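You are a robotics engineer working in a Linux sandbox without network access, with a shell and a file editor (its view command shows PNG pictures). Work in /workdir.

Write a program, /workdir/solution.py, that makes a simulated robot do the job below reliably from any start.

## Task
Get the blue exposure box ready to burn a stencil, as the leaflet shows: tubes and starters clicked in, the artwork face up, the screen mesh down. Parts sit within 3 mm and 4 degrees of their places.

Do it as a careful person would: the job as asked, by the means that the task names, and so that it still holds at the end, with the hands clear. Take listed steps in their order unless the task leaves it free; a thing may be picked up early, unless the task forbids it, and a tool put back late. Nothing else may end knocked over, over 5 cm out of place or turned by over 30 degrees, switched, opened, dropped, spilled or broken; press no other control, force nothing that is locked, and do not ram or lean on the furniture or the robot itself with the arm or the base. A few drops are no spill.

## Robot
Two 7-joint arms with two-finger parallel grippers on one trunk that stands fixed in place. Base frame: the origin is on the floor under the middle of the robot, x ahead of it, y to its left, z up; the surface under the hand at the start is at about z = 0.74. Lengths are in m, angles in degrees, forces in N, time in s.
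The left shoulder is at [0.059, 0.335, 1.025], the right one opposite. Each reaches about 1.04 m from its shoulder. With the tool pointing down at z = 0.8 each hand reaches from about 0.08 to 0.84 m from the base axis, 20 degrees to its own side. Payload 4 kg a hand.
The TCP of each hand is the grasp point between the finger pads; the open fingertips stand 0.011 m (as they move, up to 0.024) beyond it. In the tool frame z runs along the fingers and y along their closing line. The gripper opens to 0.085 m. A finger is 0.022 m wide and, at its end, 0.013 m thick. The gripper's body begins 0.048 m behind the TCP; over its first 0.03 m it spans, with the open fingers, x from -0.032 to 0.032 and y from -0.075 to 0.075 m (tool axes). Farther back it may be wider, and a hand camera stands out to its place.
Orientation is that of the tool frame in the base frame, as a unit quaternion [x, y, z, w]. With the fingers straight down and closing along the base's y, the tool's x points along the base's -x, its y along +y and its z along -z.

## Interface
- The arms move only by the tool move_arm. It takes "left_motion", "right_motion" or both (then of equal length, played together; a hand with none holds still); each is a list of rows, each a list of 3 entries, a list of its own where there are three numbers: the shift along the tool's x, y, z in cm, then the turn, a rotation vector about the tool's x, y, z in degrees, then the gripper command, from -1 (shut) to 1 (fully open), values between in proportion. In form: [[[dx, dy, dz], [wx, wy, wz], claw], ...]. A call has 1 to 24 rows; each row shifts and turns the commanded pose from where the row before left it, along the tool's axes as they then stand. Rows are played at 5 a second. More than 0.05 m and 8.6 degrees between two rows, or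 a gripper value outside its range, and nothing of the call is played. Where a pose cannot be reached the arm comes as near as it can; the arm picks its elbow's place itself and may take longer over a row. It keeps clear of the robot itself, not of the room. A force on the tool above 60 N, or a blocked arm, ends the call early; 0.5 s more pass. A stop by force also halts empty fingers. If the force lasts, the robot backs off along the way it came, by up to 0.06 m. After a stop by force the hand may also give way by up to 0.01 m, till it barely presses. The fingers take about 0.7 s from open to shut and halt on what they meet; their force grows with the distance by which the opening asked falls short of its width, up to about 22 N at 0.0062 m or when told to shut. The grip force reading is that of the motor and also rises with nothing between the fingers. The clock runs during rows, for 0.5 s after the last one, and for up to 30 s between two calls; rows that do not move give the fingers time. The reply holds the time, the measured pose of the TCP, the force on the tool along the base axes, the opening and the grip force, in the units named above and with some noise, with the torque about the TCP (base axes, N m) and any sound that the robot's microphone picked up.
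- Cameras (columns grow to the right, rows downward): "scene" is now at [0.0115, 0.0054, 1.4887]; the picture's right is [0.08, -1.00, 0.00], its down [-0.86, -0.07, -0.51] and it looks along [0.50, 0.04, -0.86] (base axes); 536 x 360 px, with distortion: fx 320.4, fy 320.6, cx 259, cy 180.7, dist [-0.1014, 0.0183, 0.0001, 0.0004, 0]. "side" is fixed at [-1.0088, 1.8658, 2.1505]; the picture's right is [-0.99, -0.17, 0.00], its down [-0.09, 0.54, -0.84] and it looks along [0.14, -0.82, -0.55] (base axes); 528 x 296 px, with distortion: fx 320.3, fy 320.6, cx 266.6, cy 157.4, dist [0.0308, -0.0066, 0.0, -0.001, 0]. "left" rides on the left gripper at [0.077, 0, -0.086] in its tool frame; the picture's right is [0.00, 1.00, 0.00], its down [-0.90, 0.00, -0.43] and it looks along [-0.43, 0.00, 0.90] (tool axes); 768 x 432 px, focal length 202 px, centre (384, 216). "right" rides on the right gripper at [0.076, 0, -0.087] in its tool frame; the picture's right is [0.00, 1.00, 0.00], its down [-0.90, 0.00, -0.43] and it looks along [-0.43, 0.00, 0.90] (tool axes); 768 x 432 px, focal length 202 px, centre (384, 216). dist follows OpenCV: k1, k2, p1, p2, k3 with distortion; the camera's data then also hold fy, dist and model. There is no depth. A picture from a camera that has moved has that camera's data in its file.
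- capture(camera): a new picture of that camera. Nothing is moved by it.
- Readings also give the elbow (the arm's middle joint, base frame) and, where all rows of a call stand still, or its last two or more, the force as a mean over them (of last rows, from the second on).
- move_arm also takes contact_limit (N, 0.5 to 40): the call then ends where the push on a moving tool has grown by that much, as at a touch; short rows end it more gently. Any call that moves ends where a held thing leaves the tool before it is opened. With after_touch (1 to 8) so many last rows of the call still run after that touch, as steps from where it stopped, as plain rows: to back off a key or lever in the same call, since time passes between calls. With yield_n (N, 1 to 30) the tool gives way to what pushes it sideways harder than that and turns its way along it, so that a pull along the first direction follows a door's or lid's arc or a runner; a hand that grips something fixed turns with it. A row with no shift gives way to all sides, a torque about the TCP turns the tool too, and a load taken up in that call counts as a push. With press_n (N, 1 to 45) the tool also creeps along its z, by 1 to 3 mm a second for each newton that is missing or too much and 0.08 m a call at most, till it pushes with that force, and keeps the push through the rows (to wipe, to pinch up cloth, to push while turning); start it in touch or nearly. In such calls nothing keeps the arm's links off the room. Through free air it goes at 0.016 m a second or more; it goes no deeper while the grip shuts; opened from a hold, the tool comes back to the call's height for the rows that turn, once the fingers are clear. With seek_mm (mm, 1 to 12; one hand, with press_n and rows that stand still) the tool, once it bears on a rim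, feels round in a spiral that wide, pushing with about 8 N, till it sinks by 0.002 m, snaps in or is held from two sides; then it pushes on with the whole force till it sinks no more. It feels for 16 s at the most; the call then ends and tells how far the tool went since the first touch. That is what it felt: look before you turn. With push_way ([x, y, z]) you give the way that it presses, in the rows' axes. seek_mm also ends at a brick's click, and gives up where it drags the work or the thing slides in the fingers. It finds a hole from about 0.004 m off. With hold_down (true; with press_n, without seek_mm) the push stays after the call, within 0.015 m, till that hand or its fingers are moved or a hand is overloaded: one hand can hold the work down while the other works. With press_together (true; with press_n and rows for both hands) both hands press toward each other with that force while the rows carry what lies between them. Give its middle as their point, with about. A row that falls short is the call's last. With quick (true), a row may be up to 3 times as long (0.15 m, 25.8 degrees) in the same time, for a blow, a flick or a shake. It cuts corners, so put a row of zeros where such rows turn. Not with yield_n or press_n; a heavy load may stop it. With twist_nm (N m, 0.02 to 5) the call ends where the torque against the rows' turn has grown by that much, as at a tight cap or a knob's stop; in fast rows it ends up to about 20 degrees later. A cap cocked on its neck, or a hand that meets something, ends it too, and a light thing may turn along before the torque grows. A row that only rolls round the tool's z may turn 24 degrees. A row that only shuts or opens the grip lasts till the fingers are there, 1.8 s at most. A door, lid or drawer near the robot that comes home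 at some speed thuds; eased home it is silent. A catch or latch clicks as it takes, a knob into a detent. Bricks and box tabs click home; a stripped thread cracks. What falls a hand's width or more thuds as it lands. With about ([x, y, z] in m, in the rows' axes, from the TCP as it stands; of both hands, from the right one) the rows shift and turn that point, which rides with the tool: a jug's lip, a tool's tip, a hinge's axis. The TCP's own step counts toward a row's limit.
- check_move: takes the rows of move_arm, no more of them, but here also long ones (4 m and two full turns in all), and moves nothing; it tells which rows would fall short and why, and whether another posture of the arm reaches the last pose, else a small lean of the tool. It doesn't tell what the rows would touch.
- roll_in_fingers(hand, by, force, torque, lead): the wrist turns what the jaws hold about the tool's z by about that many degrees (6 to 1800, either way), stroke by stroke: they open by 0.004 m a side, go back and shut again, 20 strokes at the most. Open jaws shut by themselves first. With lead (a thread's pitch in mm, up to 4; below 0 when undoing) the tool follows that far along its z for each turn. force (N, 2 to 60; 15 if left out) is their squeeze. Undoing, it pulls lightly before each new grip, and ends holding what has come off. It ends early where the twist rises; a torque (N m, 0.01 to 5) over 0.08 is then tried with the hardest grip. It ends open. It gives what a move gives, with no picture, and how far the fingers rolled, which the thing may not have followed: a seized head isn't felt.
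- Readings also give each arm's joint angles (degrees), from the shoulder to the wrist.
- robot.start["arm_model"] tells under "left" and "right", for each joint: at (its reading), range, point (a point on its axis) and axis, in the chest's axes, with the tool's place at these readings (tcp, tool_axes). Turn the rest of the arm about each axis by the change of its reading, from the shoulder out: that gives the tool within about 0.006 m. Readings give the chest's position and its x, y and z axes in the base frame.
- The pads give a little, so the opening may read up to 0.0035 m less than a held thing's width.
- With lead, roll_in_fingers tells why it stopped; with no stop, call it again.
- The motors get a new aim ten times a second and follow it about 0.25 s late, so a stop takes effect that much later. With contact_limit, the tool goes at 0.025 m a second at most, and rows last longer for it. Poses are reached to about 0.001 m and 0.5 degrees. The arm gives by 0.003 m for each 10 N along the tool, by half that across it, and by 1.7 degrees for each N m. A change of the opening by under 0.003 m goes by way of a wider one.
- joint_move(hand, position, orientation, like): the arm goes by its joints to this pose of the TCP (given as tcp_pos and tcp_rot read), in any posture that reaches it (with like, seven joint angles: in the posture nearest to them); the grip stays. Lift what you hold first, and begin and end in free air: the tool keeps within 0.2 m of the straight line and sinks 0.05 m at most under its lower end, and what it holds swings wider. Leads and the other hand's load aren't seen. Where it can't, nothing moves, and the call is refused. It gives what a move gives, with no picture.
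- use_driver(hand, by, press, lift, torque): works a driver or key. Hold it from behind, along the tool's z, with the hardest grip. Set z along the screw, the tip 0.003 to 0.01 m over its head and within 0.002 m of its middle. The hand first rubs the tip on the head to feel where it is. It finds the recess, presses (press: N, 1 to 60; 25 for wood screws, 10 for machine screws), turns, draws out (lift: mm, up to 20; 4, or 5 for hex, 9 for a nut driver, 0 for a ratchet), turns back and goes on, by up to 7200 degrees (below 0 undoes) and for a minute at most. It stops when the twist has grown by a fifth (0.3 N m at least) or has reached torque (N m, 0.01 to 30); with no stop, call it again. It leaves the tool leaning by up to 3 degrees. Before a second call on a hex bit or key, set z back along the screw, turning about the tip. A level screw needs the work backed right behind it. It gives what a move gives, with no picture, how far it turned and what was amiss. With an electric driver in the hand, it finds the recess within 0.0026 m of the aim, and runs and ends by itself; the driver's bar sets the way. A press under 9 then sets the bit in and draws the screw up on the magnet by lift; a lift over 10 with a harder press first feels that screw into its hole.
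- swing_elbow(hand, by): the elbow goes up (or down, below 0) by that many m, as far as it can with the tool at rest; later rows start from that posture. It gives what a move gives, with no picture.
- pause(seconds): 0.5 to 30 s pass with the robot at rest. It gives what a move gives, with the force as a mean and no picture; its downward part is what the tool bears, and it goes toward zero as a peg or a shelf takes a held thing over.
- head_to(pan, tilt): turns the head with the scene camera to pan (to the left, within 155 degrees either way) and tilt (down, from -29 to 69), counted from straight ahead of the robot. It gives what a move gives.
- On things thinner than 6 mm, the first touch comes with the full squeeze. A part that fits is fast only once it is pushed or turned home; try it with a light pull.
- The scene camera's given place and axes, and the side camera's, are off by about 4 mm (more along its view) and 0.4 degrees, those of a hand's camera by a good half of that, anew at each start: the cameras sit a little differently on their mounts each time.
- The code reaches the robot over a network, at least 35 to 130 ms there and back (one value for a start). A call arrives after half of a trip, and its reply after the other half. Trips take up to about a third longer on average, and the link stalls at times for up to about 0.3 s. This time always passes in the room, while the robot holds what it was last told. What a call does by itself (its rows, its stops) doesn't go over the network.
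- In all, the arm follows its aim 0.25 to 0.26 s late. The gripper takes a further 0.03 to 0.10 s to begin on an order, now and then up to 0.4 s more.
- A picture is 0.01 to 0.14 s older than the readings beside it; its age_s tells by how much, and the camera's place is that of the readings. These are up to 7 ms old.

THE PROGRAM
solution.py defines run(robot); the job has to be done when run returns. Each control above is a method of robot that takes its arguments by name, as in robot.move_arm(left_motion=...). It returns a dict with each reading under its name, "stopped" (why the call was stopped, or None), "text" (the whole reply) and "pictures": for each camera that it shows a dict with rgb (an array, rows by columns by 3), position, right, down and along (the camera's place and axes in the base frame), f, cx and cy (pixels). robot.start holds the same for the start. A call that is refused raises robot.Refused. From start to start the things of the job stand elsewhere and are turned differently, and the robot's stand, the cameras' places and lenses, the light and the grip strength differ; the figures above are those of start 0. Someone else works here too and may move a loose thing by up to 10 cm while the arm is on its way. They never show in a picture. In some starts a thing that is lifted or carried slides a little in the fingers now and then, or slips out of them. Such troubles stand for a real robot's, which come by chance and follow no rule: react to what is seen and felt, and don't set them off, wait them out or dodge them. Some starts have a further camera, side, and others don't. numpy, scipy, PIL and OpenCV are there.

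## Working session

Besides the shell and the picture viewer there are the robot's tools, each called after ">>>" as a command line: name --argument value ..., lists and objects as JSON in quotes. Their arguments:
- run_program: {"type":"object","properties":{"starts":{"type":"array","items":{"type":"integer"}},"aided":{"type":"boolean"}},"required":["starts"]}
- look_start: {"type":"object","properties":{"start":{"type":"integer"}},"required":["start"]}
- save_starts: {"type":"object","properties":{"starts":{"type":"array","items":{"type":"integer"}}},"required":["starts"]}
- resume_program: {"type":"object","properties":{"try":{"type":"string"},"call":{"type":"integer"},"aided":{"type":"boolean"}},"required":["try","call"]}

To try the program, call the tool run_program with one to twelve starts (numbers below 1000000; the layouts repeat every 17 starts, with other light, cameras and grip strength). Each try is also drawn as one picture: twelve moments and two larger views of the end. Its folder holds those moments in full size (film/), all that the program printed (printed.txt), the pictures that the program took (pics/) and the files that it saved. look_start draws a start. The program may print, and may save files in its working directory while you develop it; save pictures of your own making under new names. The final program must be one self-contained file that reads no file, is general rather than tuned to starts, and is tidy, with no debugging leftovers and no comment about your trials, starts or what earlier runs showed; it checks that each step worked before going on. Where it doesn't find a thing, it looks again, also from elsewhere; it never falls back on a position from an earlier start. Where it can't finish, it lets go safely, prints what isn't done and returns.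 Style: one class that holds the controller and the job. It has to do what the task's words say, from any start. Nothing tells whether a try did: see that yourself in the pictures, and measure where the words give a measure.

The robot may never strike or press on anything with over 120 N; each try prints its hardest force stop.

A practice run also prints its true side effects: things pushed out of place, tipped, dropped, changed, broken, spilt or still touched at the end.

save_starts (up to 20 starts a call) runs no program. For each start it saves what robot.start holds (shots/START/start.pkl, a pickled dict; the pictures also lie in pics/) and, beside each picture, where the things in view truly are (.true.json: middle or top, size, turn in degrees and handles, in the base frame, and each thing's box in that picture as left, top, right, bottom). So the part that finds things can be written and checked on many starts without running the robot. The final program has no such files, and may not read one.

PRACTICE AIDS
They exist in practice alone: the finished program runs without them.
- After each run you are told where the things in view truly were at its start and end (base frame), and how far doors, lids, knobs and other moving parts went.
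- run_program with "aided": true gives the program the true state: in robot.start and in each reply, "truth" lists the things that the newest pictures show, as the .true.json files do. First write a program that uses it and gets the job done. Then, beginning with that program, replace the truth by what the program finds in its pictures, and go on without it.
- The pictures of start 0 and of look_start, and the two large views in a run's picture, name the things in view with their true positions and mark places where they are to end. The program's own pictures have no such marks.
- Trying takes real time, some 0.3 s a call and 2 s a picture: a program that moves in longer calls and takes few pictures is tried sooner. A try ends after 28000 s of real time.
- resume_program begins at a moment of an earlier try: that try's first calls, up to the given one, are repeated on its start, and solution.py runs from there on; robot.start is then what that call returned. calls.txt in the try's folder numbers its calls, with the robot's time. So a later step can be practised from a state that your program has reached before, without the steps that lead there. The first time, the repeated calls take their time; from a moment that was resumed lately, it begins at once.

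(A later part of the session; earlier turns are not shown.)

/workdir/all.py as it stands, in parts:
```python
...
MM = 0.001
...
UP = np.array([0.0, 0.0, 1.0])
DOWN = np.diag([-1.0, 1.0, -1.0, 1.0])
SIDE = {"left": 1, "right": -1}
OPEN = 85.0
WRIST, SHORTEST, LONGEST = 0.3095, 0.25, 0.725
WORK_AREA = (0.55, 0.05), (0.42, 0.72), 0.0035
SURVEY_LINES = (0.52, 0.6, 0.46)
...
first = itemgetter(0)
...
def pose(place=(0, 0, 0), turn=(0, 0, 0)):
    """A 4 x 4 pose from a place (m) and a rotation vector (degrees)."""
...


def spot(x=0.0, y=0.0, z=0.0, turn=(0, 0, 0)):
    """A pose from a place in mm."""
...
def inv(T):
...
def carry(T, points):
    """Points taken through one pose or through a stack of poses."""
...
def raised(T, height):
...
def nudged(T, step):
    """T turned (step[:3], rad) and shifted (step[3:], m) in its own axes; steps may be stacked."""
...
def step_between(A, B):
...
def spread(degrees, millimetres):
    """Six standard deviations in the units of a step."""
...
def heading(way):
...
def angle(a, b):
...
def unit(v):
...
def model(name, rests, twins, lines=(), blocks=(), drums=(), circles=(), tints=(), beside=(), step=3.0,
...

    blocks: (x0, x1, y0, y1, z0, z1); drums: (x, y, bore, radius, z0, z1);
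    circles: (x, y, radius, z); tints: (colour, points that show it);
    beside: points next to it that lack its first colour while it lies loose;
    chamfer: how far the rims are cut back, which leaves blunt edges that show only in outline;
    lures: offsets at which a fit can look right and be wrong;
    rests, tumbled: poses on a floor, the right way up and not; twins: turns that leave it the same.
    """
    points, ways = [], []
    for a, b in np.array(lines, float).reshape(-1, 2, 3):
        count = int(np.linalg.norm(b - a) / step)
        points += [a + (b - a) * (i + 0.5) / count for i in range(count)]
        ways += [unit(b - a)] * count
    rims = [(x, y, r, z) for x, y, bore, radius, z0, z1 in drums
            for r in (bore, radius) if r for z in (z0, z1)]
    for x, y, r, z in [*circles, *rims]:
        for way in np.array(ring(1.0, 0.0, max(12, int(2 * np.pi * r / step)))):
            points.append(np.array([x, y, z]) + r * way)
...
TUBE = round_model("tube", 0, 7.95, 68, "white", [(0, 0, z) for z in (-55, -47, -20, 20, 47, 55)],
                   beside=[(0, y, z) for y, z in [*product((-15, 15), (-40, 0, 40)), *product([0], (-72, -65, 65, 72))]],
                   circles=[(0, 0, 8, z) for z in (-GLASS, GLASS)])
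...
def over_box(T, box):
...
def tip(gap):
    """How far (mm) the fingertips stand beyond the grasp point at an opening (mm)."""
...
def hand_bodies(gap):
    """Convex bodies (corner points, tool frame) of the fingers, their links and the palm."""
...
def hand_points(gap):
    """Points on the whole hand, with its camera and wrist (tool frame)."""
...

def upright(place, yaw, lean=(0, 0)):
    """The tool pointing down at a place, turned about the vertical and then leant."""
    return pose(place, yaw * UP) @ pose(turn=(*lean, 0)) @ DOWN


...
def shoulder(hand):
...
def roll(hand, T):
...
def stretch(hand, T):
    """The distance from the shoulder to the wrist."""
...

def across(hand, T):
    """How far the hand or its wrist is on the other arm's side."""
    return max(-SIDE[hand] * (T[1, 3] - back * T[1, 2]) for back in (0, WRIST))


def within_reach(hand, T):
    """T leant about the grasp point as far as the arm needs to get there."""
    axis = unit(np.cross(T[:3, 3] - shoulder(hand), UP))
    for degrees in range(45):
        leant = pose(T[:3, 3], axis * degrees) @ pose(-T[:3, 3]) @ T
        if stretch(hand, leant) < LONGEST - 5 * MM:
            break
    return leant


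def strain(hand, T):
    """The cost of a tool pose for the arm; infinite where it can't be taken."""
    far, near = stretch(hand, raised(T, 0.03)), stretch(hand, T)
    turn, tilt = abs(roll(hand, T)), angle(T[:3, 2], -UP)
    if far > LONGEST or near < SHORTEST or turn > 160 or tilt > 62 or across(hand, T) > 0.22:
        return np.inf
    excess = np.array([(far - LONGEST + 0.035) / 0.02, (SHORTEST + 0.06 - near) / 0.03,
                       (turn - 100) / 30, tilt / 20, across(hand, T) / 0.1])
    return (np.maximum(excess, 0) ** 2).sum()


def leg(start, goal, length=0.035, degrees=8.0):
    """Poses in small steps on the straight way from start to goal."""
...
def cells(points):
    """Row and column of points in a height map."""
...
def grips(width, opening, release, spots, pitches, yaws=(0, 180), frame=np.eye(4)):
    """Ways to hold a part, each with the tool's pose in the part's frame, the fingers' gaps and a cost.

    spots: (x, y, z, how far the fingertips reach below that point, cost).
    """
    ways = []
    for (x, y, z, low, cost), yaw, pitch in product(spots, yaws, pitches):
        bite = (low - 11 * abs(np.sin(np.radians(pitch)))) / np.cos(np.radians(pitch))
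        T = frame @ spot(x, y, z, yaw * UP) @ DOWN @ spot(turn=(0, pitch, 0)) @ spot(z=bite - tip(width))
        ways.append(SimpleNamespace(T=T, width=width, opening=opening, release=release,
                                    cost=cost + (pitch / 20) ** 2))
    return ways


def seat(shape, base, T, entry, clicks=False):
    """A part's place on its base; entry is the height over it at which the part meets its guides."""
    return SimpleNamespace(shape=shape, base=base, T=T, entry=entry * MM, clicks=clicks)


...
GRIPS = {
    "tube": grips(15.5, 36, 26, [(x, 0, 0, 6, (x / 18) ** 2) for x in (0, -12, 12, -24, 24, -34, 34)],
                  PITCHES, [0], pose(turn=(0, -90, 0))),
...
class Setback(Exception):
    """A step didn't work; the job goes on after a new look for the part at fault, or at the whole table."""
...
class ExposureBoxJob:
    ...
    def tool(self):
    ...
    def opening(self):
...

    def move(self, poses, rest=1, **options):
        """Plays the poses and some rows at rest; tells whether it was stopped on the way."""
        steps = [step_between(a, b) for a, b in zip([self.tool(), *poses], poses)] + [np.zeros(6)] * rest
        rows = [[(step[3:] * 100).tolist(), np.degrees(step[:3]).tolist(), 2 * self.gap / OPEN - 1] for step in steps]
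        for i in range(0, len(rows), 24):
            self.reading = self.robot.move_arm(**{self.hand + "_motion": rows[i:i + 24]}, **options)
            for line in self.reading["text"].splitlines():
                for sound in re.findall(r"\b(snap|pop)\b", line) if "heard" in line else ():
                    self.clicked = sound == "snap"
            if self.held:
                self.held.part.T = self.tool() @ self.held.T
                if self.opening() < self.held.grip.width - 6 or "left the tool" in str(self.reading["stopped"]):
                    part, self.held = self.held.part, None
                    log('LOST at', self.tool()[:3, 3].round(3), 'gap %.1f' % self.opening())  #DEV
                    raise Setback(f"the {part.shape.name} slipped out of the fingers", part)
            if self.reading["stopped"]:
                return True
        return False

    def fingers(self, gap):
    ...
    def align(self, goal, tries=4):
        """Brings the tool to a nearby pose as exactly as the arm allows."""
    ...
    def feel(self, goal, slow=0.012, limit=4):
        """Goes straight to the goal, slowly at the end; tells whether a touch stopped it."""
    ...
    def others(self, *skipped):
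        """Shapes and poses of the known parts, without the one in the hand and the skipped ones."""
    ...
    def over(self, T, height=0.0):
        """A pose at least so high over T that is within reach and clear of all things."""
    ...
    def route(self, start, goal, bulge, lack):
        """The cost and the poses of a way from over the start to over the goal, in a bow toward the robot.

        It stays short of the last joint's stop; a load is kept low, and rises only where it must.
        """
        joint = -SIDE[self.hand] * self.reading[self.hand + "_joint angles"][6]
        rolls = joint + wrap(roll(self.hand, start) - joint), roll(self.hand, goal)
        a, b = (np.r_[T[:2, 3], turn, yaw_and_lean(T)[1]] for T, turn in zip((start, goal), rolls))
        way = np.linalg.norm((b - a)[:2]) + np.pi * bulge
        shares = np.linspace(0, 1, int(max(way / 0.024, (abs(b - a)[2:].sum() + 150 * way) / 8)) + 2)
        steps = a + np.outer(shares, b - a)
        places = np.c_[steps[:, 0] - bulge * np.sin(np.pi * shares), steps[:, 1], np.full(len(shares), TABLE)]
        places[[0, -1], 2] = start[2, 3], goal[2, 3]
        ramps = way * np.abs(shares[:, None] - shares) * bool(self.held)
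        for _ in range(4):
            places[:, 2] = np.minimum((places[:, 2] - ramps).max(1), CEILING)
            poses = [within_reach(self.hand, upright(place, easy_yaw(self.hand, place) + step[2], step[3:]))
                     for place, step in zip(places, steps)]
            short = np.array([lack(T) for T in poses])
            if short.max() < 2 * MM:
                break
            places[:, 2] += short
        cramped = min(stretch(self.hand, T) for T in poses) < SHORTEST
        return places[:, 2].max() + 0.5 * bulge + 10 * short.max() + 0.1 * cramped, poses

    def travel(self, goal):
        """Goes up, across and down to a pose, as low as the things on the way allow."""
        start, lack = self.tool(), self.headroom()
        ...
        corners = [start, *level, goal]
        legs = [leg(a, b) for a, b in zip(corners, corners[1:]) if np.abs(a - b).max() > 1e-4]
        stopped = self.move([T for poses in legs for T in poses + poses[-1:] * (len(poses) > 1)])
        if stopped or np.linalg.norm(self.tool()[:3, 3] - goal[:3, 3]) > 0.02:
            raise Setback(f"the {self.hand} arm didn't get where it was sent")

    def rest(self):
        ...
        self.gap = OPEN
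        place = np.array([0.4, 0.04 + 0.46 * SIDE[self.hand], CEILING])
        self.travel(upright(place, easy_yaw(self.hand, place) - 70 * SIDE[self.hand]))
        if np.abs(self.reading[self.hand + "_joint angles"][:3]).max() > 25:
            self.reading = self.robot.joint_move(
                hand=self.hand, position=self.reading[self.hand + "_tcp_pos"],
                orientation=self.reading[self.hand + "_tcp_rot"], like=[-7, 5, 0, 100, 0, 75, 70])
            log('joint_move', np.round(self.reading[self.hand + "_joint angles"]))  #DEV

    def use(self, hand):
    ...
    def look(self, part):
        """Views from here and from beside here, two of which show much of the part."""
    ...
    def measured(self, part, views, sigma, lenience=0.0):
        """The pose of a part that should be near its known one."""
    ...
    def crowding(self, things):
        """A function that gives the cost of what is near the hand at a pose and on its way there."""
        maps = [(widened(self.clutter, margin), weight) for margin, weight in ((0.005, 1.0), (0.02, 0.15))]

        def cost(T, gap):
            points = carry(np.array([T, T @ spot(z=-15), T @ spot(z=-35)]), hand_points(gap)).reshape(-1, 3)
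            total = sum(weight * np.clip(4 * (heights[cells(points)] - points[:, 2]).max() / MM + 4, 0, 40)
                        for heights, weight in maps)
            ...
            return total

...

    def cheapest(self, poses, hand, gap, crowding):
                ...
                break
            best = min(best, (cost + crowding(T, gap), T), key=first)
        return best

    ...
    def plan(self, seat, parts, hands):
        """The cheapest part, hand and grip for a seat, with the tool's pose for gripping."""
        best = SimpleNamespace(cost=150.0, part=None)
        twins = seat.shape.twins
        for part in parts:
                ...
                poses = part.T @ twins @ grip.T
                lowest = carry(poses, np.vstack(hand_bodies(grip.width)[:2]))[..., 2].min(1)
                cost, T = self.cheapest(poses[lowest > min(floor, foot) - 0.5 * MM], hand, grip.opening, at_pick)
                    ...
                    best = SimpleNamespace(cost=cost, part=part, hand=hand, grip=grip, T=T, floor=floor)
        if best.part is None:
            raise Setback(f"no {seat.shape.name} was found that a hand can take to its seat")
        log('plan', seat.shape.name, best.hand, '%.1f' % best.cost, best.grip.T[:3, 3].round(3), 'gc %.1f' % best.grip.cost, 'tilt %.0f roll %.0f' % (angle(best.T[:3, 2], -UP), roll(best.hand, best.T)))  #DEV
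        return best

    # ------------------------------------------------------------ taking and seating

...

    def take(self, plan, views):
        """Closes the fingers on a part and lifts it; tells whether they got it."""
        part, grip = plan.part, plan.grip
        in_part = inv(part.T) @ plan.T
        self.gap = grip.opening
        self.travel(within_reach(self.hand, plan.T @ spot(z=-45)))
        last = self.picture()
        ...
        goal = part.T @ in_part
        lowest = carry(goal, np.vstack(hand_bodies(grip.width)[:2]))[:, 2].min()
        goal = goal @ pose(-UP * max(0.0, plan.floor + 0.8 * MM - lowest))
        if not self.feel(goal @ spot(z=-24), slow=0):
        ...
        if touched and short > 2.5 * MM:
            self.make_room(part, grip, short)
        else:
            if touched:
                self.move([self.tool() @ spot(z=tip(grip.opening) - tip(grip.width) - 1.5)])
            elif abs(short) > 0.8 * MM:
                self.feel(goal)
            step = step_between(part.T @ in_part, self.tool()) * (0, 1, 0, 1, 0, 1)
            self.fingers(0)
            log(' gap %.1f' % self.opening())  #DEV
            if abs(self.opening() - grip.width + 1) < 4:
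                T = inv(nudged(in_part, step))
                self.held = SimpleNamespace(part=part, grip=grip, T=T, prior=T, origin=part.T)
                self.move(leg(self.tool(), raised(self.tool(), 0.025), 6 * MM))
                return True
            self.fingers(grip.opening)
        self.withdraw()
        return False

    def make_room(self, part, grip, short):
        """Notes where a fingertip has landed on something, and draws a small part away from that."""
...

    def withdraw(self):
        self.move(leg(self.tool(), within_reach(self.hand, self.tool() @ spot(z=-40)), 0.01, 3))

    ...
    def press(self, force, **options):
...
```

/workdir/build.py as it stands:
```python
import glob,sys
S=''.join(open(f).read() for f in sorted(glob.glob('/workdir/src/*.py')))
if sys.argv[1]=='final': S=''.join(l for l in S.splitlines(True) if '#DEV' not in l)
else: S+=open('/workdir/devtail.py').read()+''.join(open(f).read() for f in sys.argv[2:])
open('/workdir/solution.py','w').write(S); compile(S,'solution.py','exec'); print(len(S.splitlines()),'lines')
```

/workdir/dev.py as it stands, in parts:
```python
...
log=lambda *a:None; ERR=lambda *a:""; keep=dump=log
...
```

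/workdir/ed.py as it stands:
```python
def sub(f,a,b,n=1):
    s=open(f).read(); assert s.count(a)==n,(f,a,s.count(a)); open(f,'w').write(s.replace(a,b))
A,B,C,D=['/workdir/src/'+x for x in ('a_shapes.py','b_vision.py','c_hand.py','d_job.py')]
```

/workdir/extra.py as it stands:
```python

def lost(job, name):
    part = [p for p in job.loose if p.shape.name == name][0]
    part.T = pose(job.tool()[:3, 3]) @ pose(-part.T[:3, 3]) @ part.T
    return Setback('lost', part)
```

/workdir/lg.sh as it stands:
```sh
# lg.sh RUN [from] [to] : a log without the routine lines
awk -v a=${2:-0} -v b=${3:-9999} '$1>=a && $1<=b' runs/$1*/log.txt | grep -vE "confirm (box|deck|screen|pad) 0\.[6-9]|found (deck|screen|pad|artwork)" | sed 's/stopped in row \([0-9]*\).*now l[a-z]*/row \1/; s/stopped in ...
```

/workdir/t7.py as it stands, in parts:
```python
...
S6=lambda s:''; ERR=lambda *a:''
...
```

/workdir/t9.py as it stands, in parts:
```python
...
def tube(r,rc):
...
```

```bash
cd /workdir && cp -r src src_016 && cat > e1.py <<'E'
from ed import *
sub(A,'WRIST, SHORTEST, LONGEST = 0.3095, 0.25, 0.725\n','UPPER_ARM, FOREARM, WRIST = 0.4208, 0.3145, 0.3095\nSHORTEST, LONGEST = 0.25, 0.725\n')
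sub(C,'''def across(hand, T):''','''def bend(hand, T):
    """By how many degrees the hand is bent down from the forearm while the elbow is up."""
    wrist, length = T[:3, 3] - WRIST * T[:3, 2] - shoulder(hand), stretch(hand, T)
    inner = np.arccos(np.clip((FOREARM ** 2 + length ** 2 - UPPER_ARM ** 2) / (2 * FOREARM * length), -1, 1))
    return angle(wrist, -UP) - np.degrees(inner + np.arctan2(T[:2, 2] @ unit(wrist[:2]), -T[2, 2]))


def across(hand, T):''')
sub(C,'if stretch(hand, leant) < LONGEST - 5 * MM:','if stretch(hand, leant) < LONGEST - 5 * MM and bend(hand, leant) < 108:')
sub(C,'''    turn, tilt = abs(roll(hand, T)), angle(T[:3, 2], -UP)
    if far > LONGEST or near < SHORTEST or turn > 160 or tilt > 62 or across(hand, T) > 0.22:
        return np.inf
    excess = np.array([(far - LONGEST + 0.035) / 0.02, (SHORTEST + 0.06 - near) / 0.03,
                       (turn - 100) / 30, tilt / 20, across(hand, T) / 0.1])''','''    turn, tilt, bent = abs(roll(hand, T)), angle(T[:3, 2], -UP), bend(hand, T)
    if far > LONGEST or near < SHORTEST or turn > 160 or tilt > 62 or not 0 < bent < 108 or across(hand, T) > 0.22:
        return np.inf
    excess = np.array([(far - LONGEST + 0.035) / 0.02, (SHORTEST + 0.06 - near) / 0.03,
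                       (turn - 100) / 30, tilt / 20, (22 - bent) / 8, across(hand, T) / 0.1])''')
sub(C,'''    ways = []
    for (x, y, z, low, cost)''','''    ways, tips = [], np.vstack(hand_bodies(width)[:2] + hand_bodies(opening)[:2])
    for (x, y, z, low, cost)''')
sub(C,'''opening=opening, release=release,
''','''opening=opening, release=release, tips=tips,
''')
sub(C,'grips(15.5, 36, 26,','grips(15.5, 28, 26,')
sub(C,'''def seat(shape, base''','''def strokes(tube):
    """Ways to roll a tube under the shut fingertips: the level way, the tool's pose at the start, and how far."""
    for side, along, lean, yaw, back in product((90, -90), (0, -25, 25), (0, 12, 24), range(0, 360, 90), (8, 5, 0, -4)):
        frame, half = pose(tube[:3, 3], (heading(tube[:3, 2]) + side) * UP), 8 if yaw % 180 else 11
        if back < half - 2:
            T = frame @ spot(y=along, turn=(0, lean, 0)) @ spot(-back, 0, 8 + tip(0), yaw * UP) @ DOWN
            yield SimpleNamespace(way=frame[:3, 0], T=T, length=(back + half - 2) * MM)


def seat(shape, base''')

sub(D,'''    def move(self, poses, rest=1, **options):
        """Plays the poses and some rows at rest; tells whether it was stopped on the way."""
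        steps = [step_between(a, b) for a, b in zip([self.tool(), *poses], poses)] + [np.zeros(6)] * rest
        rows = [[(step[3:] * 100).tolist(), np.degrees(step[:3]).tolist(), 2 * self.gap / OPEN - 1] for step in steps]
        for i in range(0, len(rows), 24):
            self.reading = self.robot.move_arm(**{self.hand + "_motion": rows[i:i + 24]}, **options)
            for line in self.reading["text"].splitlines():
                for sound in re.findall(r"\\b(snap|pop)\\b", line) if "heard" in line else ():
                    self.clicked = sound == "snap"
            if self.held:
                self.held.part.T = self.tool() @ self.held.T
                if self.opening() < self.held.grip.width - 6 or "left the tool" in str(self.reading["stopped"]):
                    part, self.held = self.held.part, None
                    log('LOST at', self.tool()[:3, 3].round(3), 'gap %.1f' % self.opening())  #DEV
                    raise Setback(f"the {part.shape.name} slipped out of the fingers", part)
            if self.reading["stopped"]:
                return True
        return False
''','''    def joints(self):
        return np.array(self.reading[self.hand + "_joint angles"])

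    def rows(self, poses, rest=1):
        steps = [step_between(a, b) for a, b in zip([self.tool(), *poses], poses)] + [np.zeros(6)] * rest
        return [[(step[3:] * 100).tolist(), np.degrees(step[:3]).tolist(), 2 * self.gap / OPEN - 1] for step in steps]

    def play(self, rows, **options):
        """Plays rows, minding the sounds and the held part; tells whether they were stopped on the way."""
        self.reading = self.robot.move_arm(**{self.hand + "_motion": rows}, **options)
        for line in self.reading["text"].splitlines():
            for sound in re.findall(r"\\b(snap|pop)\\b", line) if "heard" in line else ():
                self.clicked = sound == "snap"
        if self.held:
            self.held.part.T = self.tool() @ self.held.T
            if self.opening() < self.held.grip.width - 6 or "left the tool" in str(self.reading["stopped"]):
                part, self.held = self.held.part, None
                log('LOST at', self.tool()[:3, 3].round(3), 'gap %.1f' % self.opening())  #DEV
                raise Setback(f"the {part.shape.name} slipped out of the fingers", part)
        return bool(self.reading["stopped"])

    def move(self, poses, rest=1, **options):
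        """Plays the poses and some rows at rest; tells whether it was stopped on the way."""
        rows = self.rows(poses, rest)
        return any(self.play(rows[i:i + 24], **options) for i in range(0, len(rows), 24))

    def elbow_up(self):
        """Swings the elbow back up if it has strayed to a side; tells whether it is up now."""
        if abs(self.joints()[2]) > 28:
            before = self.joints().round()  #DEV
            self.reading = self.robot.swing_elbow(hand=self.hand, by=0.1)
            log('   swing', before.astype(int), self.joints().round().astype(int))  #DEV
        return abs(self.joints()[2]) <= 28
''')
sub(D,'''self.reading[self.hand + "_joint angles"][6]''','self.joints()[6]')
sub(D,'''        stopped = self.move([T for poses in legs for T in poses + poses[-1:] * (len(poses) > 1)])
        if stopped or''','''        rows, stopped = self.rows([T for poses in legs for T in poses + poses[-1:] * (len(poses) > 1)]), False
        while rows and not stopped:
            count = 14 if self.elbow_up() else 4
            stopped, rows = self.play(rows[:count]), rows[count:]
        if stopped or''')
sub(D,'np.array([0.4, 0.04 + 0.46','np.array([0.46, 0.04 + 0.46')
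sub(D,'''np.abs(self.reading[self.hand + "_joint angles"][:3]).max() > 25:''','abs(self.joints()[2]) > 28:')
sub(D,'like=[-7, 5, 0, 100, 0, 75, 70])','like=[-17, 14, 0, 90, 0, 76, 70])')
sub(D,'''np.round(self.reading[self.hand + "_joint angles"]))  #DEV''','self.joints().round())  #DEV')
sub(D,'''lowest = carry(poses, np.vstack(hand_bodies(grip.width)[:2]))[..., 2].min(1)''','lowest = carry(poses, grip.tips)[..., 2].min(1)')
sub(D,'''        lowest = carry(goal, np.vstack(hand_bodies(grip.width)[:2]))[:, 2].min()
''','''        lowest = carry(goal, grip.tips)[:, 2].min()
''')
E
python e1.py; cat t7.py
```

```text
from dev import *
S6=lambda s:''; ERR=lambda *a:''
class R: start={}
for s in map(int,sys.argv[1:]):
    V=allv(s); A=[v for v in V if 'survey' in v.name]
    K=[SimpleNamespace(shape=SH[n],T=T) for n,T in pickle.load(open(rundir(s)+'/known.pk','rb'))]
    j=ExposureBoxJob(R); j.stack=K[:1]; j.loose=K[1:]
    j.clutter=clutter(np.vstack([stereo(a,b) for a,b in zip(A[::2],A[1::2])]),j.others()); np.save(rundir(s)+'/clutter.npy',j.clutter)
    o=[]; t0=time.time()
    for st in SEATS:
        try:
            p=j.plan(st,[q for q in j.loose if q.shape is st.shape],SIDE); part=p.part
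            o.append('%s %s%.0f/%.0f'%(st.shape.name[:3],p.hand[0],p.cost,p.grip.cost))
        except Setback: o.append(st.shape.name+'!!!'); part=[q for q in j.loose if q.shape is st.shape][0]
        part.T=j.place(st); j.loose=[q for q in j.loose if q is not part]; j.stack.append(part)
    print(s,'%.0fs'%(time.time()-t0),*o)
```

```bash
cd /workdir && cat > e2.py <<'E'
from ed import *
import re
sub(C,'''        frame, half = pose(tube[:3, 3], (heading(tube[:3, 2]) + side) * UP), 8 if yaw % 180 else 11
        if back < half - 2:
            T = frame @ spot(y=along, turn=(0, lean, 0)) @ spot(-back, 0, 8 + tip(0), yaw * UP) @ DOWN
''','''        frame = pose((tube @ spot(z=along))[:3, 3], (heading(tube[:3, 2]) + side) * UP)
        half = 8 if yaw % 180 else 11
        if back < half - 2:
            T = frame @ spot(turn=(0, lean, 0)) @ spot(-back, 0, 8 + tip(0), yaw * UP) @ DOWN
''')
sub(C,'''def upright(place''','''def swept(T, gap):
    """Points on the hand at a pose and on its way there."""
    return carry(np.array([T, T @ spot(z=-15), T @ spot(z=-35)]), hand_points(gap)).reshape(-1, 3)


def upright(place''')
sub(D,'''        """A function that gives the cost of what is near the hand at a pose and on its way there."""''','''        """A function that gives the cost of the things and the clutter near some points."""''')
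sub(D,'''        def cost(T, gap):
            points = carry(np.array([T, T @ spot(z=-15), T @ spot(z=-35)]), hand_points(gap)).reshape(-1, 3)
''','''        def cost(points):
''')
sub(D,'crowding(T, gap), T)','crowding(swept(T, gap)), T)')
sub(D,'''with the tool's pose for gripping."""
        best = SimpleNamespace(cost=150.0, part=None)
''','''with the tool's pose for gripping; None if all are too dear."""
        best = SimpleNamespace(cost=100.0, part=None)
''')
sub(D,'''        if best.part is None:
            raise Setback(f"no {seat.shape.name} was found that a hand can take to its seat")
''','''        if best.part is None:
            return None
''')
s=open(D).read()
a=s.index('    # ------------------------------------------------------------ taking and seating'); b=s.index('    def take(self, plan')
s=s[:a]+'''    def plan_stroke(self, tube, hands, toward):
        """The cheapest hand and stroke that roll a tube into the open, to the given side if there is one."""
        best, crowding = SimpleNamespace(cost=60.0, hand=None), self.crowding(self.others(tube))
        axis = carry(tube.T, np.outer(np.linspace(-68, 68, 18), UP) * MM)
        for stroke, hand in product(strokes(tube.T), hands):
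            cost = strain(hand, stroke.T) + (0.017 - stroke.length) / 0.002
            if cost < best.cost and stroke.way @ toward >= 0:
                end = pose(2 * stroke.length * stroke.way) @ stroke.T
                cost += crowding(np.vstack([swept(stroke.T, 0), swept(end, 0)]))
                cost += crowding(np.vstack([axis + stroke.way * step for step in (0.008, 0.016, 0.024)]))
                if cost < best.cost:
                    best = SimpleNamespace(cost=cost, hand=hand, **vars(stroke))
        if best.hand: log('stroke', best.hand, '%.1f' % best.cost, best.way, best.length, 'tilt %.0f roll %.0f' % (angle(best.T[:3, 2], -UP), roll(best.hand, best.T)))  #DEV
        return best if best.hand else None

    # ------------------------------------------------------------ taking and seating

    def inspect(self, part, plan):
        """Measures a loose part anew from over the planned pose; gives the views."""
        self.use(plan.hand)
        self.gap = OPEN
        self.travel(self.over(plan.T, 0.075))
        views = self.look(part)
        part.T = self.measured(part, views, spread(4, 4))
        return views

    def fetch(self, seat):
        """Takes up a part for the seat; one that lies in the box comes first."""
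        parts = [part for part in self.loose if part.shape is seat.shape]
        parts = [part for part in parts if over_box(part.T, self.stack[0].T)] or parts
        if not parts:
            raise Setback(f"no {seat.shape.name} was found")
        for _ in range(5):
            plan = self.plan(seat, parts, SIDE)
            part = plan.part if plan else parts[0]
            if part.shape is TUBE and not (plan and plan.cost < 45) and self.roll_away(part):
                continue
            if not plan:
                break
            self.tried[plan.hand] += 1
            views = self.inspect(part, plan)
            plan = self.plan(seat, [part], [plan.hand])
            if plan and self.take(plan, views):
                return
        raise Setback(f"the {seat.shape.name} couldn't be gripped", part)

'''+s[b:]
a=s.index('    def make_room('); b=s.index('    def withdraw(')
s=s[:a]+'''    def note_obstacle(self, grip):
        """Feels which fingertip has landed on something and maps that; gives the way away from it."""
        self.press(8, hold_down=True)
        tool = self.tool()
        away = np.sign(tool[:3, 0] @ self.reading[self.hand + "_torque"])
        log(' OBSTACLE', tool[:3, :3].T @ self.reading[self.hand + "_torque"], self.reading[self.hand + "_contact_force"], tool[:3, 1])  #DEV
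        landed = carry(tool, [np.array([0, -away * (grip.opening / 2 + 4), tip(grip.opening)]) * MM])
        np.maximum.at(self.clutter, cells(landed), landed[:, 2])
        return away * tool[:3, 1]

    def roll_away(self, tube, toward=np.zeros(3)):
        """Rolls a tube from what it lies against, under the shut fingertips; tells whether it could."""
        stroke = self.plan_stroke(tube, SIDE, toward)
        if stroke:
            self.inspect(tube, stroke)
            stroke = self.plan_stroke(tube, [stroke.hand], stroke.way)
        if not stroke:
            return False
        self.gap = 0
        self.travel(stroke.T @ spot(z=-40))
        if not self.feel(stroke.T @ spot(z=-10), slow=0):
            self.align(stroke.T @ spot(z=-10), tries=2)
            self.feel(stroke.T @ spot(z=5), limit=2)
        start = self.tool()
        on_top = abs(step_between(start, stroke.T)[5]) < 3.5 * MM
        log(' on top', on_top, S6(step_between(stroke.T, start)))  #DEV
        if on_top:
            self.move(leg(start, pose(2 * stroke.length * stroke.way) @ start, 2 * MM),
                      press_n=3, push_way=(-start[2, :3]).tolist())
            tube.T = pose(stroke.length * stroke.way) @ tube.T
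            log(' rolled', (self.tool() - start)[:3, 3] / MM)  #DEV
        self.withdraw()
        return on_top

'''+s[b:]
open(D,'w').write(s)
sub(D,'''        in_part = inv(part.T) @ plan.T
''','''        in_part = inv(part.T) @ plan.T
        self.tried[id(grip)] += 1
''')
sub(D,'''            self.make_room(part, grip, short)
        else:
            if touched:
                self.move([self.tool() @ spot(z=tip(grip.opening) - tip(grip.width) - 1.5)])
            elif abs(short) > 0.8 * MM:
                self.feel(goal)
            step = step_between(part.T @ in_part, self.tool()) * (0, 1, 0, 1, 0, 1)
            self.fingers(0)
            log(' gap %.1f' % self.opening())  #DEV
            if abs(self.opening() - grip.width + 1) < 4:
                T = inv(nudged(in_part, step))
                self.held = SimpleNamespace(part=part, grip=grip, T=T, prior=T, origin=part.T)
                self.move(leg(self.tool(), raised(self.tool(), 0.025), 6 * MM))
                return True
            self.fingers(grip.opening)
        self.withdraw()
        return False
''','''            away = self.note_obstacle(grip)
            self.withdraw()
            if part.shape is TUBE:
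                self.roll_away(part, away)
            return False
        if touched:
            self.move([self.tool() @ spot(z=tip(grip.opening) - tip(grip.width) - 1.5)])
        elif abs(short) > 0.8 * MM:
            self.feel(goal)
        T = inv(nudged(in_part, step_between(part.T @ in_part, self.tool()) * (0, 1, 0, 1, 0, 1)))
        self.fingers(0)
        log(' gap %.1f' % self.opening())  #DEV
        if abs(self.opening() - grip.width + 1) > 4:
            self.fingers(grip.opening)
            self.withdraw()
            return False
        self.held = SimpleNamespace(part=part, grip=grip, T=T, prior=T, origin=part.T)
        self.move(leg(self.tool(), raised(self.tool(), 0.025), 6 * MM))
        return True
''')
sub('t7.py','''; part=p.part
''','''
            if not p: raise Setback('')
            part=p.part
''')
E
python e2.py && python build.py dev && nproc && free -g && (python t7.py 17 18 19 20 21 22 23 24 25 & python t7.py 26 27 28 29 30 31 32 33; wait)
```

```text
1644 lines
2
               total        used        free      shared  buff/cache   available
Mem:               3           0           3           0           0           3
Swap:              0           0           0
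26 34s tub r5/0 tub r5/0 sta r1/0 sta r2/0 dec l4/0 art l4/0 scr r6/0 pad r1/0 wei l2/0 wei l2/0
27 33s tub r4/0 tub r2/0 sta r1/0 sta r2/0 dec l4/0 art l5/0 scr r6/0 pad r0/0 wei l2/0 wei l2/0
28 41s tub r4/0 tub r4/0 sta r1/1 sta r1/1 dec l4/0 art l5/0 scr r6/0 pad r0/0 wei l2/0 wei l4/0
29 36s tub r4/0 tub r3/0 sta r1/0 sta r1/0 dec l4/0 art l13/0 scr r6/0 pad r0/0 wei l2/0 wei l4/1
30 35s tub l6/2 tub r4/0 sta r2/0 sta r3/0 dec l4/0 art l4/0 scr r7/0 pad l3/0 wei l2/0 wei l2/0
31 31s tub l4/0 tub r2/0 sta l2/0 sta r1/0 dec l4/0 art l4/0 scr r6/0 pad r1/0 wei l4/1 wei l7/3
32 36s tub l5/0 tub r4/0 sta l1/0 sta r4/0 dec l4/0 art l4/0 scr r7/0 pad r3/0 wei l2/0 wei l2/0
33 32s tub r5/0 tub r2/0 sta l2/0 sta r1/0 dec l4/0 art l6/0 scr r7/0 pad r1/0 wei l3/1 wei l4/1
17 39s tub r4/0 tub r2/0 sta r1/0 sta r2/0 dec l4/0 art l4/0 scr r6/0 pad l1/0 wei l2/0 wei l2/0
18 43s tub r5/0 tub r2/0 sta r2/0 sta r3/0 dec l4/0 art l4/0 scr r6/0 pad r1/0 wei l2/0 wei l3/0
19 38s tub r6/0 tub r6/2 sta l1/0 sta r1/0 dec l4/0 art l4/0 scr r7/0 pad r2/0 wei l2/0 wei l2/0
20 45s tub r6/0 tub r3/0 sta l1/0 sta l1/0 dec l4/0 art l4/0 scr r8/0 pad r2/0 wei l2/0 wei l2/0
21 29s tub r5/0 tub r7/1 sta r1/0 sta r3/1 dec l4/0 art l4/0 scr r6/0 pad r1/0 wei l2/0 wei l3/1
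22 39s tub r5/0 tub l6/2 sta r4/1 sta r2/1 dec l4/0 art l7/0 scr r6/0 pad r1/0 wei l2/0 wei l4/1
23 30s tub r4/0 tub r2/0 sta r1/0 sta r2/0 dec l4/0 art l4/0 scr r6/0 pad r0/0 wei l2/0 wei l2/0
24 35s tub l4/0 tub r2/0 sta r3/1 sta r2/0 dec l4/0 art l4/0 scr r6/0 pad r1/0 wei l2/0 wei l2/0
25 28s tub l6/0 tub r3/0 sta r2/0 sta r1/0 dec l4/0 art l4/0 scr r6/0 pad r2/0 wei l2/0 wei l8/2
```

```bash
cd /workdir; python mkres.py 016_start59:100:100:1 016_start61:94:94:1 019_start61:288:288:1 && python build.py dev res.py extra.py
```

```text
1660 lines
```

>>> resume_program --try "016_start61" --call 94 --aided true

```text
start 61: the program ran to its end; ended at 417 s after 106 calls; force stops 0; side effects: none; picture: runs/020_start61/film.png
truly, at the start (base frame, m): exposure box middle [0.507, 0.025, 0.771], turned 146.0 degrees; window deck middle [0.57, 0.386, 0.771], turned -12.0 degrees; artwork plate middle [0.357, 0.358, 0.761], turned -92.0 degrees; coated screen middle [0.634, -0.312, 0.767], turned -151.0 degrees; pressure pad middle [0.427, -0.22, 0.775], turned -90.0 degrees; ring weight middle [0.456, 0.54, 0.75], turned 38.0 degrees; ring weight middle [0.318, 0.112, 0.75], turned -102.0 degrees; lamp tube middle [0.309, -0.22, 0.76], turned -90.0 degrees; lamp tube middle [0.599, -0.183, 0.756], turned 174.0 degrees; lamp starter middle [0.45, -0.339, 0.766], turned -66.0 degrees; lamp starter middle [0.39, -0.487, 0.758], turned 26.0 degrees; lamp board middle [0.462, -0.26, 0.75], turned -90.0 degrees; leaflet middle [0.809, 0.025, 0.873], turned -90.0 degrees; deck board middle [0.457, 0.354, 0.749], turned -92.0 degrees
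truly, at the end (base frame, m): exposure box middle [0.507, 0.025, 0.771], turned 146.0 degrees; window deck middle [0.57, 0.386, 0.771], turned -12.0 degrees; artwork plate middle [0.357, 0.358, 0.761], turned -92.0 degrees; coated screen middle [0.634, -0.312, 0.767], turned -151.0 degrees; pressure pad middle [0.426, -0.22, 0.775], turned -90.0 degrees; ring weight middle [0.456, 0.54, 0.75], turned 38.0 degrees; ring weight middle [0.318, 0.112, 0.75], turned -102.0 degrees; lamp tube middle [0.481, -0.013, 0.774], turned 146.0 degrees; lamp tube middle [0.505, 0.022, 0.774], turned 146.0 degrees; lamp starter middle [0.45, -0.339, 0.766], turned -66.0 degrees; lamp starter middle [0.39, -0.487, 0.758], turned 26.0 degrees; deck board middle [0.457, 0.354, 0.749], turned -92.0 degrees; green t-shirt middle [0.498, 0.688, 0.766]; lamp board middle [0.461, -0.26, 0.75], turned -90.0 degrees
The box is ready.
```

>>> resume_program --try "016_start59" --call 100 --aided true

```text
start 59: the program ran to its end; ended at 396 s after 75 calls; force stops 0; side effects: none; picture: runs/021_start59/film.png
truly, at the start (base frame, m): exposure box middle [0.573, 0.107, 0.771], turned -19.0 degrees; window deck middle [0.666, 0.497, 0.768], turned -20.0 degrees; artwork plate middle [0.423, 0.434, 0.761], turned -91.0 degrees; coated screen middle [0.667, -0.258, 0.768], turned 76.0 degrees; pressure pad middle [0.477, -0.17, 0.775], turned -90.0 degrees; ring weight middle [0.346, 0.343, 0.756], turned -111.0 degrees; ring weight middle [0.434, 0.612, 0.75], turned -25.0 degrees; lamp tube middle [0.373, -0.384, 0.748], turned 175.0 degrees; lamp tube middle [0.584, -0.057, 0.748], turned 179.0 degrees; lamp starter middle [0.557, -0.209, 0.766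], turned -78.0 degrees; lamp starter middle [0.546, -0.337, 0.766], turned 109.0 degrees; lamp board middle [0.512, -0.21, 0.75], turned -90.0 degrees; deck board middle [0.523, 0.433, 0.749], turned -91.0 degrees; leaflet middle [0.858, 0.119, 0.873], turned -96.0 degrees
truly, at the end (base frame, m): exposure box middle [0.573, 0.107, 0.771], turned -19.0 degrees; window deck middle [0.666, 0.497, 0.768], turned -20.0 degrees; artwork plate middle [0.423, 0.434, 0.761], turned -91.0 degrees; coated screen middle [0.667, -0.258, 0.768], turned 76.0 degrees; pressure pad middle [0.477, -0.17, 0.775], turned -90.0 degrees; ring weight middle [0.346, 0.343, 0.756], turned -111.0 degrees; ring weight middle [0.434, 0.612, 0.75], turned -25.0 degrees; lamp tube middle [0.588, 0.15, 0.774], turned 161.0 degrees; lamp tube middle [0.574, 0.111, 0.774], turned 161.0 degrees; lamp starter middle [0.557, -0.209, 0.766], turned -78.0 degrees; lamp starter middle [0.546, -0.337, 0.766], turned 109.0 degrees; deck board middle [0.523, 0.433, 0.749], turned -91.0 degrees; lamp board middle [0.512, -0.21, 0.75], turned -90.0 degrees; green t-shirt middle [0.548, 0.738, 0.766]
The box is ready.
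```

>>> resume_program --try "019_start61" --call 288 --aided true

```text
start 61: the program ran to its end; ended at 768 s after 64 calls; force stops 0; side effects: none; picture: runs/022_start61/film.png
truly, at the start (base frame, m): exposure box middle [0.507, 0.025, 0.771], turned 146.0 degrees; window deck middle [0.57, 0.386, 0.771], turned -12.0 degrees; artwork plate middle [0.357, 0.358, 0.761], turned -92.0 degrees; coated screen middle [0.634, -0.312, 0.767], turned -151.0 degrees; pressure pad middle [0.427, -0.22, 0.775], turned -90.0 degrees; ring weight middle [0.456, 0.54, 0.75], turned 38.0 degrees; ring weight middle [0.318, 0.112, 0.75], turned -102.0 degrees; lamp tube middle [0.309, -0.22, 0.76], turned -90.0 degrees; lamp tube middle [0.599, -0.183, 0.756], turned 174.0 degrees; lamp starter middle [0.45, -0.339, 0.766], turned -66.0 degrees; lamp starter middle [0.39, -0.487, 0.758], turned 26.0 degrees; lamp board middle [0.462, -0.26, 0.75], turned -90.0 degrees; leaflet middle [0.809, 0.025, 0.873], turned -90.0 degrees; deck board middle [0.457, 0.354, 0.749], turned -92.0 degrees
truly, at the end (base frame, m): exposure box middle [0.507, 0.025, 0.771], turned 146.0 degrees; window deck middle [0.57, 0.386, 0.771], turned -12.0 degrees; artwork plate middle [0.357, 0.358, 0.761], turned -92.0 degrees; coated screen middle [0.634, -0.312, 0.767], turned -151.0 degrees; pressure pad middle [0.426, -0.221, 0.775], turned -90.0 degrees; ring weight middle [0.456, 0.54, 0.75], turned 38.0 degrees; ring weight middle [0.318, 0.112, 0.75], turned -102.0 degrees; lamp tube middle [0.481, -0.013, 0.774], turned 146.0 degrees; lamp tube middle [0.505, 0.022, 0.774], turned 146.0 degrees; lamp starter middle [0.449, -0.339, 0.766], turned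 -66.0 degrees; lamp starter middle [0.39, -0.487, 0.758], turned 26.0 degrees; deck board middle [0.457, 0.354, 0.749], turned -92.0 degrees; green t-shirt middle [0.498, 0.688, 0.766]; lamp board middle [0.461, -0.261, 0.75], turned -90.0 degrees
The box is ready.
```

```bash
cd /workdir; for r in 020 021 022; do echo == $r; sh lg.sh $r | grep -vE "held|confirm box"; done
```

```text
== 020
 95 plan tube right 5.8 [-0.02  0.    0.03] gc 3.6 tilt 3 roll -23
 99  confirm tube 0.64 276 [-0.1 0.4 2.6|-0.1 -0.1 0.7] e(-1.1 -0.1 0.8)
 99 plan tube right 8.9 [-0.02  0.    0.03] gc 3.6 tilt 1 roll -23
101  confirm tube 0.65 412 [0.1 -0.3 -0.0|0.4 0.1 0.0] e(-1.1 -0.2 0.4)
105     > {'cl': 4} row 8 F [0.4, -0.6, 1.7]
105  at grip True [-0.1 0.1 -0.1|-0.2 -0.2 -7.5]
106  OBSTACLE [-0.18 -0.15  0.07] [-1.8, 0.2, 8.1] [-0.1 -1.   0. ]
107 stroke right 21.0 [0.1  0.99 0.  ] 0.017 tilt 0 roll 69
112  confirm tube 0.69 272 [0.3 -0.6 -16.1|0.6 0.8 -0.1] e(-1.1 -0.9 -0.3)
112 stroke right 24.5 [0.1  0.99 0.  ] 0.017 tilt 0 roll 69
117     > {'cl': 2} row 6 F [0.2, -0.1, -0.5]
117  on top True [-0.3 0.0 0.0|-0.1 0.0 -0.3]
118  rolled [ 4.1 34.4 -0.2]
119 plan tube right 9.2 [-0.02  0.   -0.03] gc 3.6 tilt 1 roll -22
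123  confirm tube 0.65 304 [-0.2 0.4 14.2|-0.6 -1.6 -0.2] e(-1.0 -0.8 0.9)
123 plan tube right 11.7 [-0.02  0.   -0.03] gc 3.6 tilt 2 roll -22
125  confirm tube 0.66 457 [0.1 -0.2 0.1|0.5 -0.0 0.5] e(-1.5 -0.7 0.4)
129     > {'cl': 4} row 10 F [-1.0, -0.3, 0.4]
129  at grip True [0.2 0.1 -0.0|0.0 -1.8 -3.9]
130  OBSTACLE [-0.25 -0.08  0.08] [-2.3, -0.6, 8.0] [-0.11 -0.99 -0.03]
131 stroke right 21.1 [0.1  0.99 0.  ] 0.017 tilt 0 roll 67
136  confirm tube 0.66 272 [0.3 -0.0 -16.9|0.4 0.8 -0.7] e(-0.9 -1.5 -0.1)
136 stroke right 23.5 [0.11 0.99 0.  ] 0.017 tilt 0 roll 67
140     > {'cl': 2} row 7 F [-0.4, 0.8, 0.4]
140  on top True [-0.1 -0.2 0.1|0.0 -0.3 -0.1]
141  rolled [ 4.4 33.6 -0.3]
142 plan tube left 12.6 [-0.02  0.   -0.02] gc 2.1 tilt 12 roll 35
150  confirm tube 0.63 300 [-0.2 -0.4 14.3|1.5 -1.8 0.6] e(-1.4 0.7 -0.7)
150 plan tube left 15.7 [-0.02  0.   -0.02] gc 2.1 tilt 12 roll 35
152  confirm tube 0.63 454 [-0.1 0.7 0.0|-1.0 0.1 -0.1] e(-1.4 0.3 0.3)
156  at grip False [-0.1 0.1 0.1|0.4 0.4 -0.0]
157  gap 15.8
168  hover [0.1 -0.1 -0.1|-0.1 0.1 0.2] tilt 13 roll 1
169     > {'cl': 4} row 8 F [1.1, 0.0, -1.6]
169  down True False h 10.4 [0.1 0.2 -0.0|1.6 1.7 -10.2]
170  in seat 16.3 mm 2.9 deg h 16.2
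182  hover [-0.1 -0.0 0.3|-0.3 -0.2 0.8] tilt 11 roll 1
183     > {'cl': 4} row 13 F [-0.3, 0.5, 1.5]
183  down True False h 1.5 [0.2 -0.2 -0.2|0.7 -0.4 -1.3]
184     > {'press_n': 12} heard: snap F [-3.9, 2.9, 11.7]
184  press True h -0.9
185  in seat 1.5 mm 0.6 deg h -0.9
186     > {} heard: pop F [0.0, -0.1, -0.8]
190     > {'cl': 8} heard: snap / row 8 F [-0.2, 0.3, 0.9]
196  confirm tube 0.52 272 [-0.1 0.8 -0.1|-1.5 -0.4 1.2] e(-0.9 0.8 1.0)
196 CHECK tube 0.7 mm 1.4 deg [ 0.2 -0.1  0.7] [ 0.2 -0.1] True
200 END real 288 s, sim 417.2
== 021
101 plan tube left 8.3 [-0.02  0.   -0.03] gc 3.9 tilt 13 roll 34
110  confirm tube 0.59 305 [0.4 -0.6 -0.0|-0.5 -0.5 0.0] e(0.1 -0.2 0.6)
110 plan tube left 11.0 [-0.02  0.   -0.03] gc 3.9 tilt 14 roll 34
112  confirm tube 0.61 456 [-0.6 0.7 0.2|0.8 0.7 -0.0] e(0.1 0.2 -0.4)
116     > {'cl': 4} row 9 F [0.1, 0.2, 1.1]
116  at grip True [0.1 0.0 -0.0|0.1 -0.5 -7.4]
117  OBSTACLE [-0.12 -0.11  0.04] [-2.4, 0.6, 7.4] [-0.02 -0.99 -0.12]
118 stroke right 33.3 [0.02 1.   0.  ] 0.017 tilt 0 roll 62
126  confirm tube 0.63 272 [0.4 0.2 21.7|-0.2 0.0 -1.1] e(-1.0 0.4 -0.2)
126 stroke right 32.4 [0.02 1.   0.  ] 0.017 tilt 0 roll 61
131     > {'cl': 2} row 6 F [-0.5, -0.2, -0.3]
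131  on top True [0.1 0.1 -0.1|0.0 -0.4 -0.2]
132  rolled [ 0.6 34.6 -0.1]
133 plan tube right 8.6 [-0.02  0.    0.04] gc 3.9 tilt 13 roll -33
138  confirm tube 0.57 274 [-0.0 1.5 9.4|0.7 2.1 -0.1] e(-0.7 0.4 -1.0)
138 plan tube right 10.8 [-0.02  0.    0.03] gc 3.6 tilt 16 roll -32
140  confirm tube 0.58 410 [-0.5 -1.6 -0.0|-0.6 0.1 -0.4] e(-1.1 0.4 -0.4)
144  at grip False [0.1 -0.2 0.1|0.5 -1.3 0.8]
146  gap 16.1
158  hover [0.4 0.1 -0.0|-0.1 0.1 -0.4] tilt 1 roll -63
159     > {'cl': 4} heard: snap / row 14 F [0.6, 0.8, -0.2]
159  down True True h -0.4 [-0.1 0.2 -0.0|-0.0 0.2 0.5]
160  in seat 0.6 mm 0.1 deg h -0.5
161     > {} heard: pop F [0.4, 0.0, 0.7]
165     > {'cl': 8} heard: snap / row 9 F [-0.5, -0.4, 0.9]
171  confirm tube 0.62 305 [-0.0 -0.7 0.2|-0.3 -0.1 0.5] e(-0.8 0.2 0.3)
171 CHECK tube 0.1 mm 0.7 deg [-0.  -0.  -0.1] [-0. -0.] True
175 END real 202 s, sim 396.0
== 022
289 stroke right 3.4 [-0.57 -0.82  0.  ] 0.014 tilt 12 roll 23
297  confirm tube 0.66 287 [0.8 0.2 15.8|0.3 2.1 0.2] e(-1.4 -1.4 -0.9)
297 stroke right 2.3 [-0.58 -0.82  0.  ] 0.017 tilt 12 roll 22
302     > {'cl': 2} row 6 F [-0.1, 0.2, -0.2]
302  on top True [-0.2 -0.2 -0.0|-0.7 0.1 -0.5]
303  rolled [-19.4 -28.5  -4.5]
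304 plan tube right 98.7 [-0.02  0.   -0.04] gc 3.9 tilt 14 roll -65
304 stroke right 0.0 [-0.58 -0.82  0.  ] 0.017 tilt 0 roll 23
308  confirm tube 0.53 287 [0.2 0.6 3.4|-1.5 -0.6 -0.1] e(-1.3 -0.2 -0.1)
308 stroke right 0.1 [-0.57 -0.82  0.  ] 0.017 tilt 0 roll 23
313     > {'cl': 2} row 7 F [-0.1, -0.2, 0.7]
313  on top True [-0.3 0.1 0.1|0.5 -0.9 0.0]
314  rolled [-18.  -27.9   0. ]
315 plan tube right 5.5 [-0.02  0.    0.  ] gc 0.0 tilt 3 roll -69
320  confirm tube 0.50 304 [-1.7 -1.4 -12.6|0.1 -3.3 0.8] e(-2.3 -0.8 -2.5)
320 plan tube right 7.9 [-0.02  0.    0.  ] gc 0.0 tilt 8 roll -69
322  confirm tube 0.50 457 [0.2 0.3 -0.1|-0.3 0.0 0.1] e(-2.3 -0.6 -2.2)
326  at grip False [0.0 0.2 0.1|1.7 0.8 0.6]
327  gap 15.8
339  hover [0.3 -0.1 0.4|0.3 -0.5 1.0] tilt 2 roll -73
340     > {'cl': 4} heard: snap / row 14 F [0.9, 0.5, 0.9]
340  down True True h 0.6 [0.3 -0.0 -0.1|0.2 -0.4 -0.6]
341  in seat 0.8 mm 0.2 deg h 0.6
348  confirm tube 0.68 305 [0.2 0.3 -0.1|0.2 -0.1 0.2] e(-1.1 -0.2 1.0)
348 CHECK tube 0.3 mm 0.5 deg [0.  0.1 0.2] [0.  0.1] True
352 END real 186 s, sim 767.9
```

```bash
cd /workdir; sh lg.sh 020 157 171; python build.py dev
```

```text
157  gap 15.8
160   held 0.30 [-0.0 -0.1 -0.3|4.4 0.2 0.9] | 0.52 0.58 MOVED [-0.0 -0.0 -0.2|-0.5 0.2 1.5] 116 tp(1.1 0.7 0.7) tilt 112
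162   held 0.26 [0.1 0.0 -0.1|3.6 -0.1 0.7] | 0.53 0.55 MOVED [0.0 0.1 -0.1|-1.1 -0.6 6.2] 118 tp(1.5 0.2 -1.0) tilt 112
165   held 0.39 [-0.4 0.3 0.1|-1.3 0.9 -0.2] | 0.44 0.50  123 tp(3.0 -0.2 -7.3) tilt 113
168  hover [0.1 -0.1 -0.1|-0.1 0.1 0.2] tilt 13 roll 1
169     > {'cl': 4} row 8 F [1.1, 0.0, -1.6]
169  down True False h 10.4 [0.1 0.2 -0.0|1.6 1.7 -10.2]
170   held 0.37 [-0.2 0.2 -0.2|-0.9 0.6 -0.3] | 0.42 0.52 MOVED [-1.2 3.0 -0.1|0.7 0.2 -6.7] 122 tp(3.6 0.5 -6.7) tilt 113
170  in seat 16.3 mm 2.9 deg h 16.2
1644 lines
```

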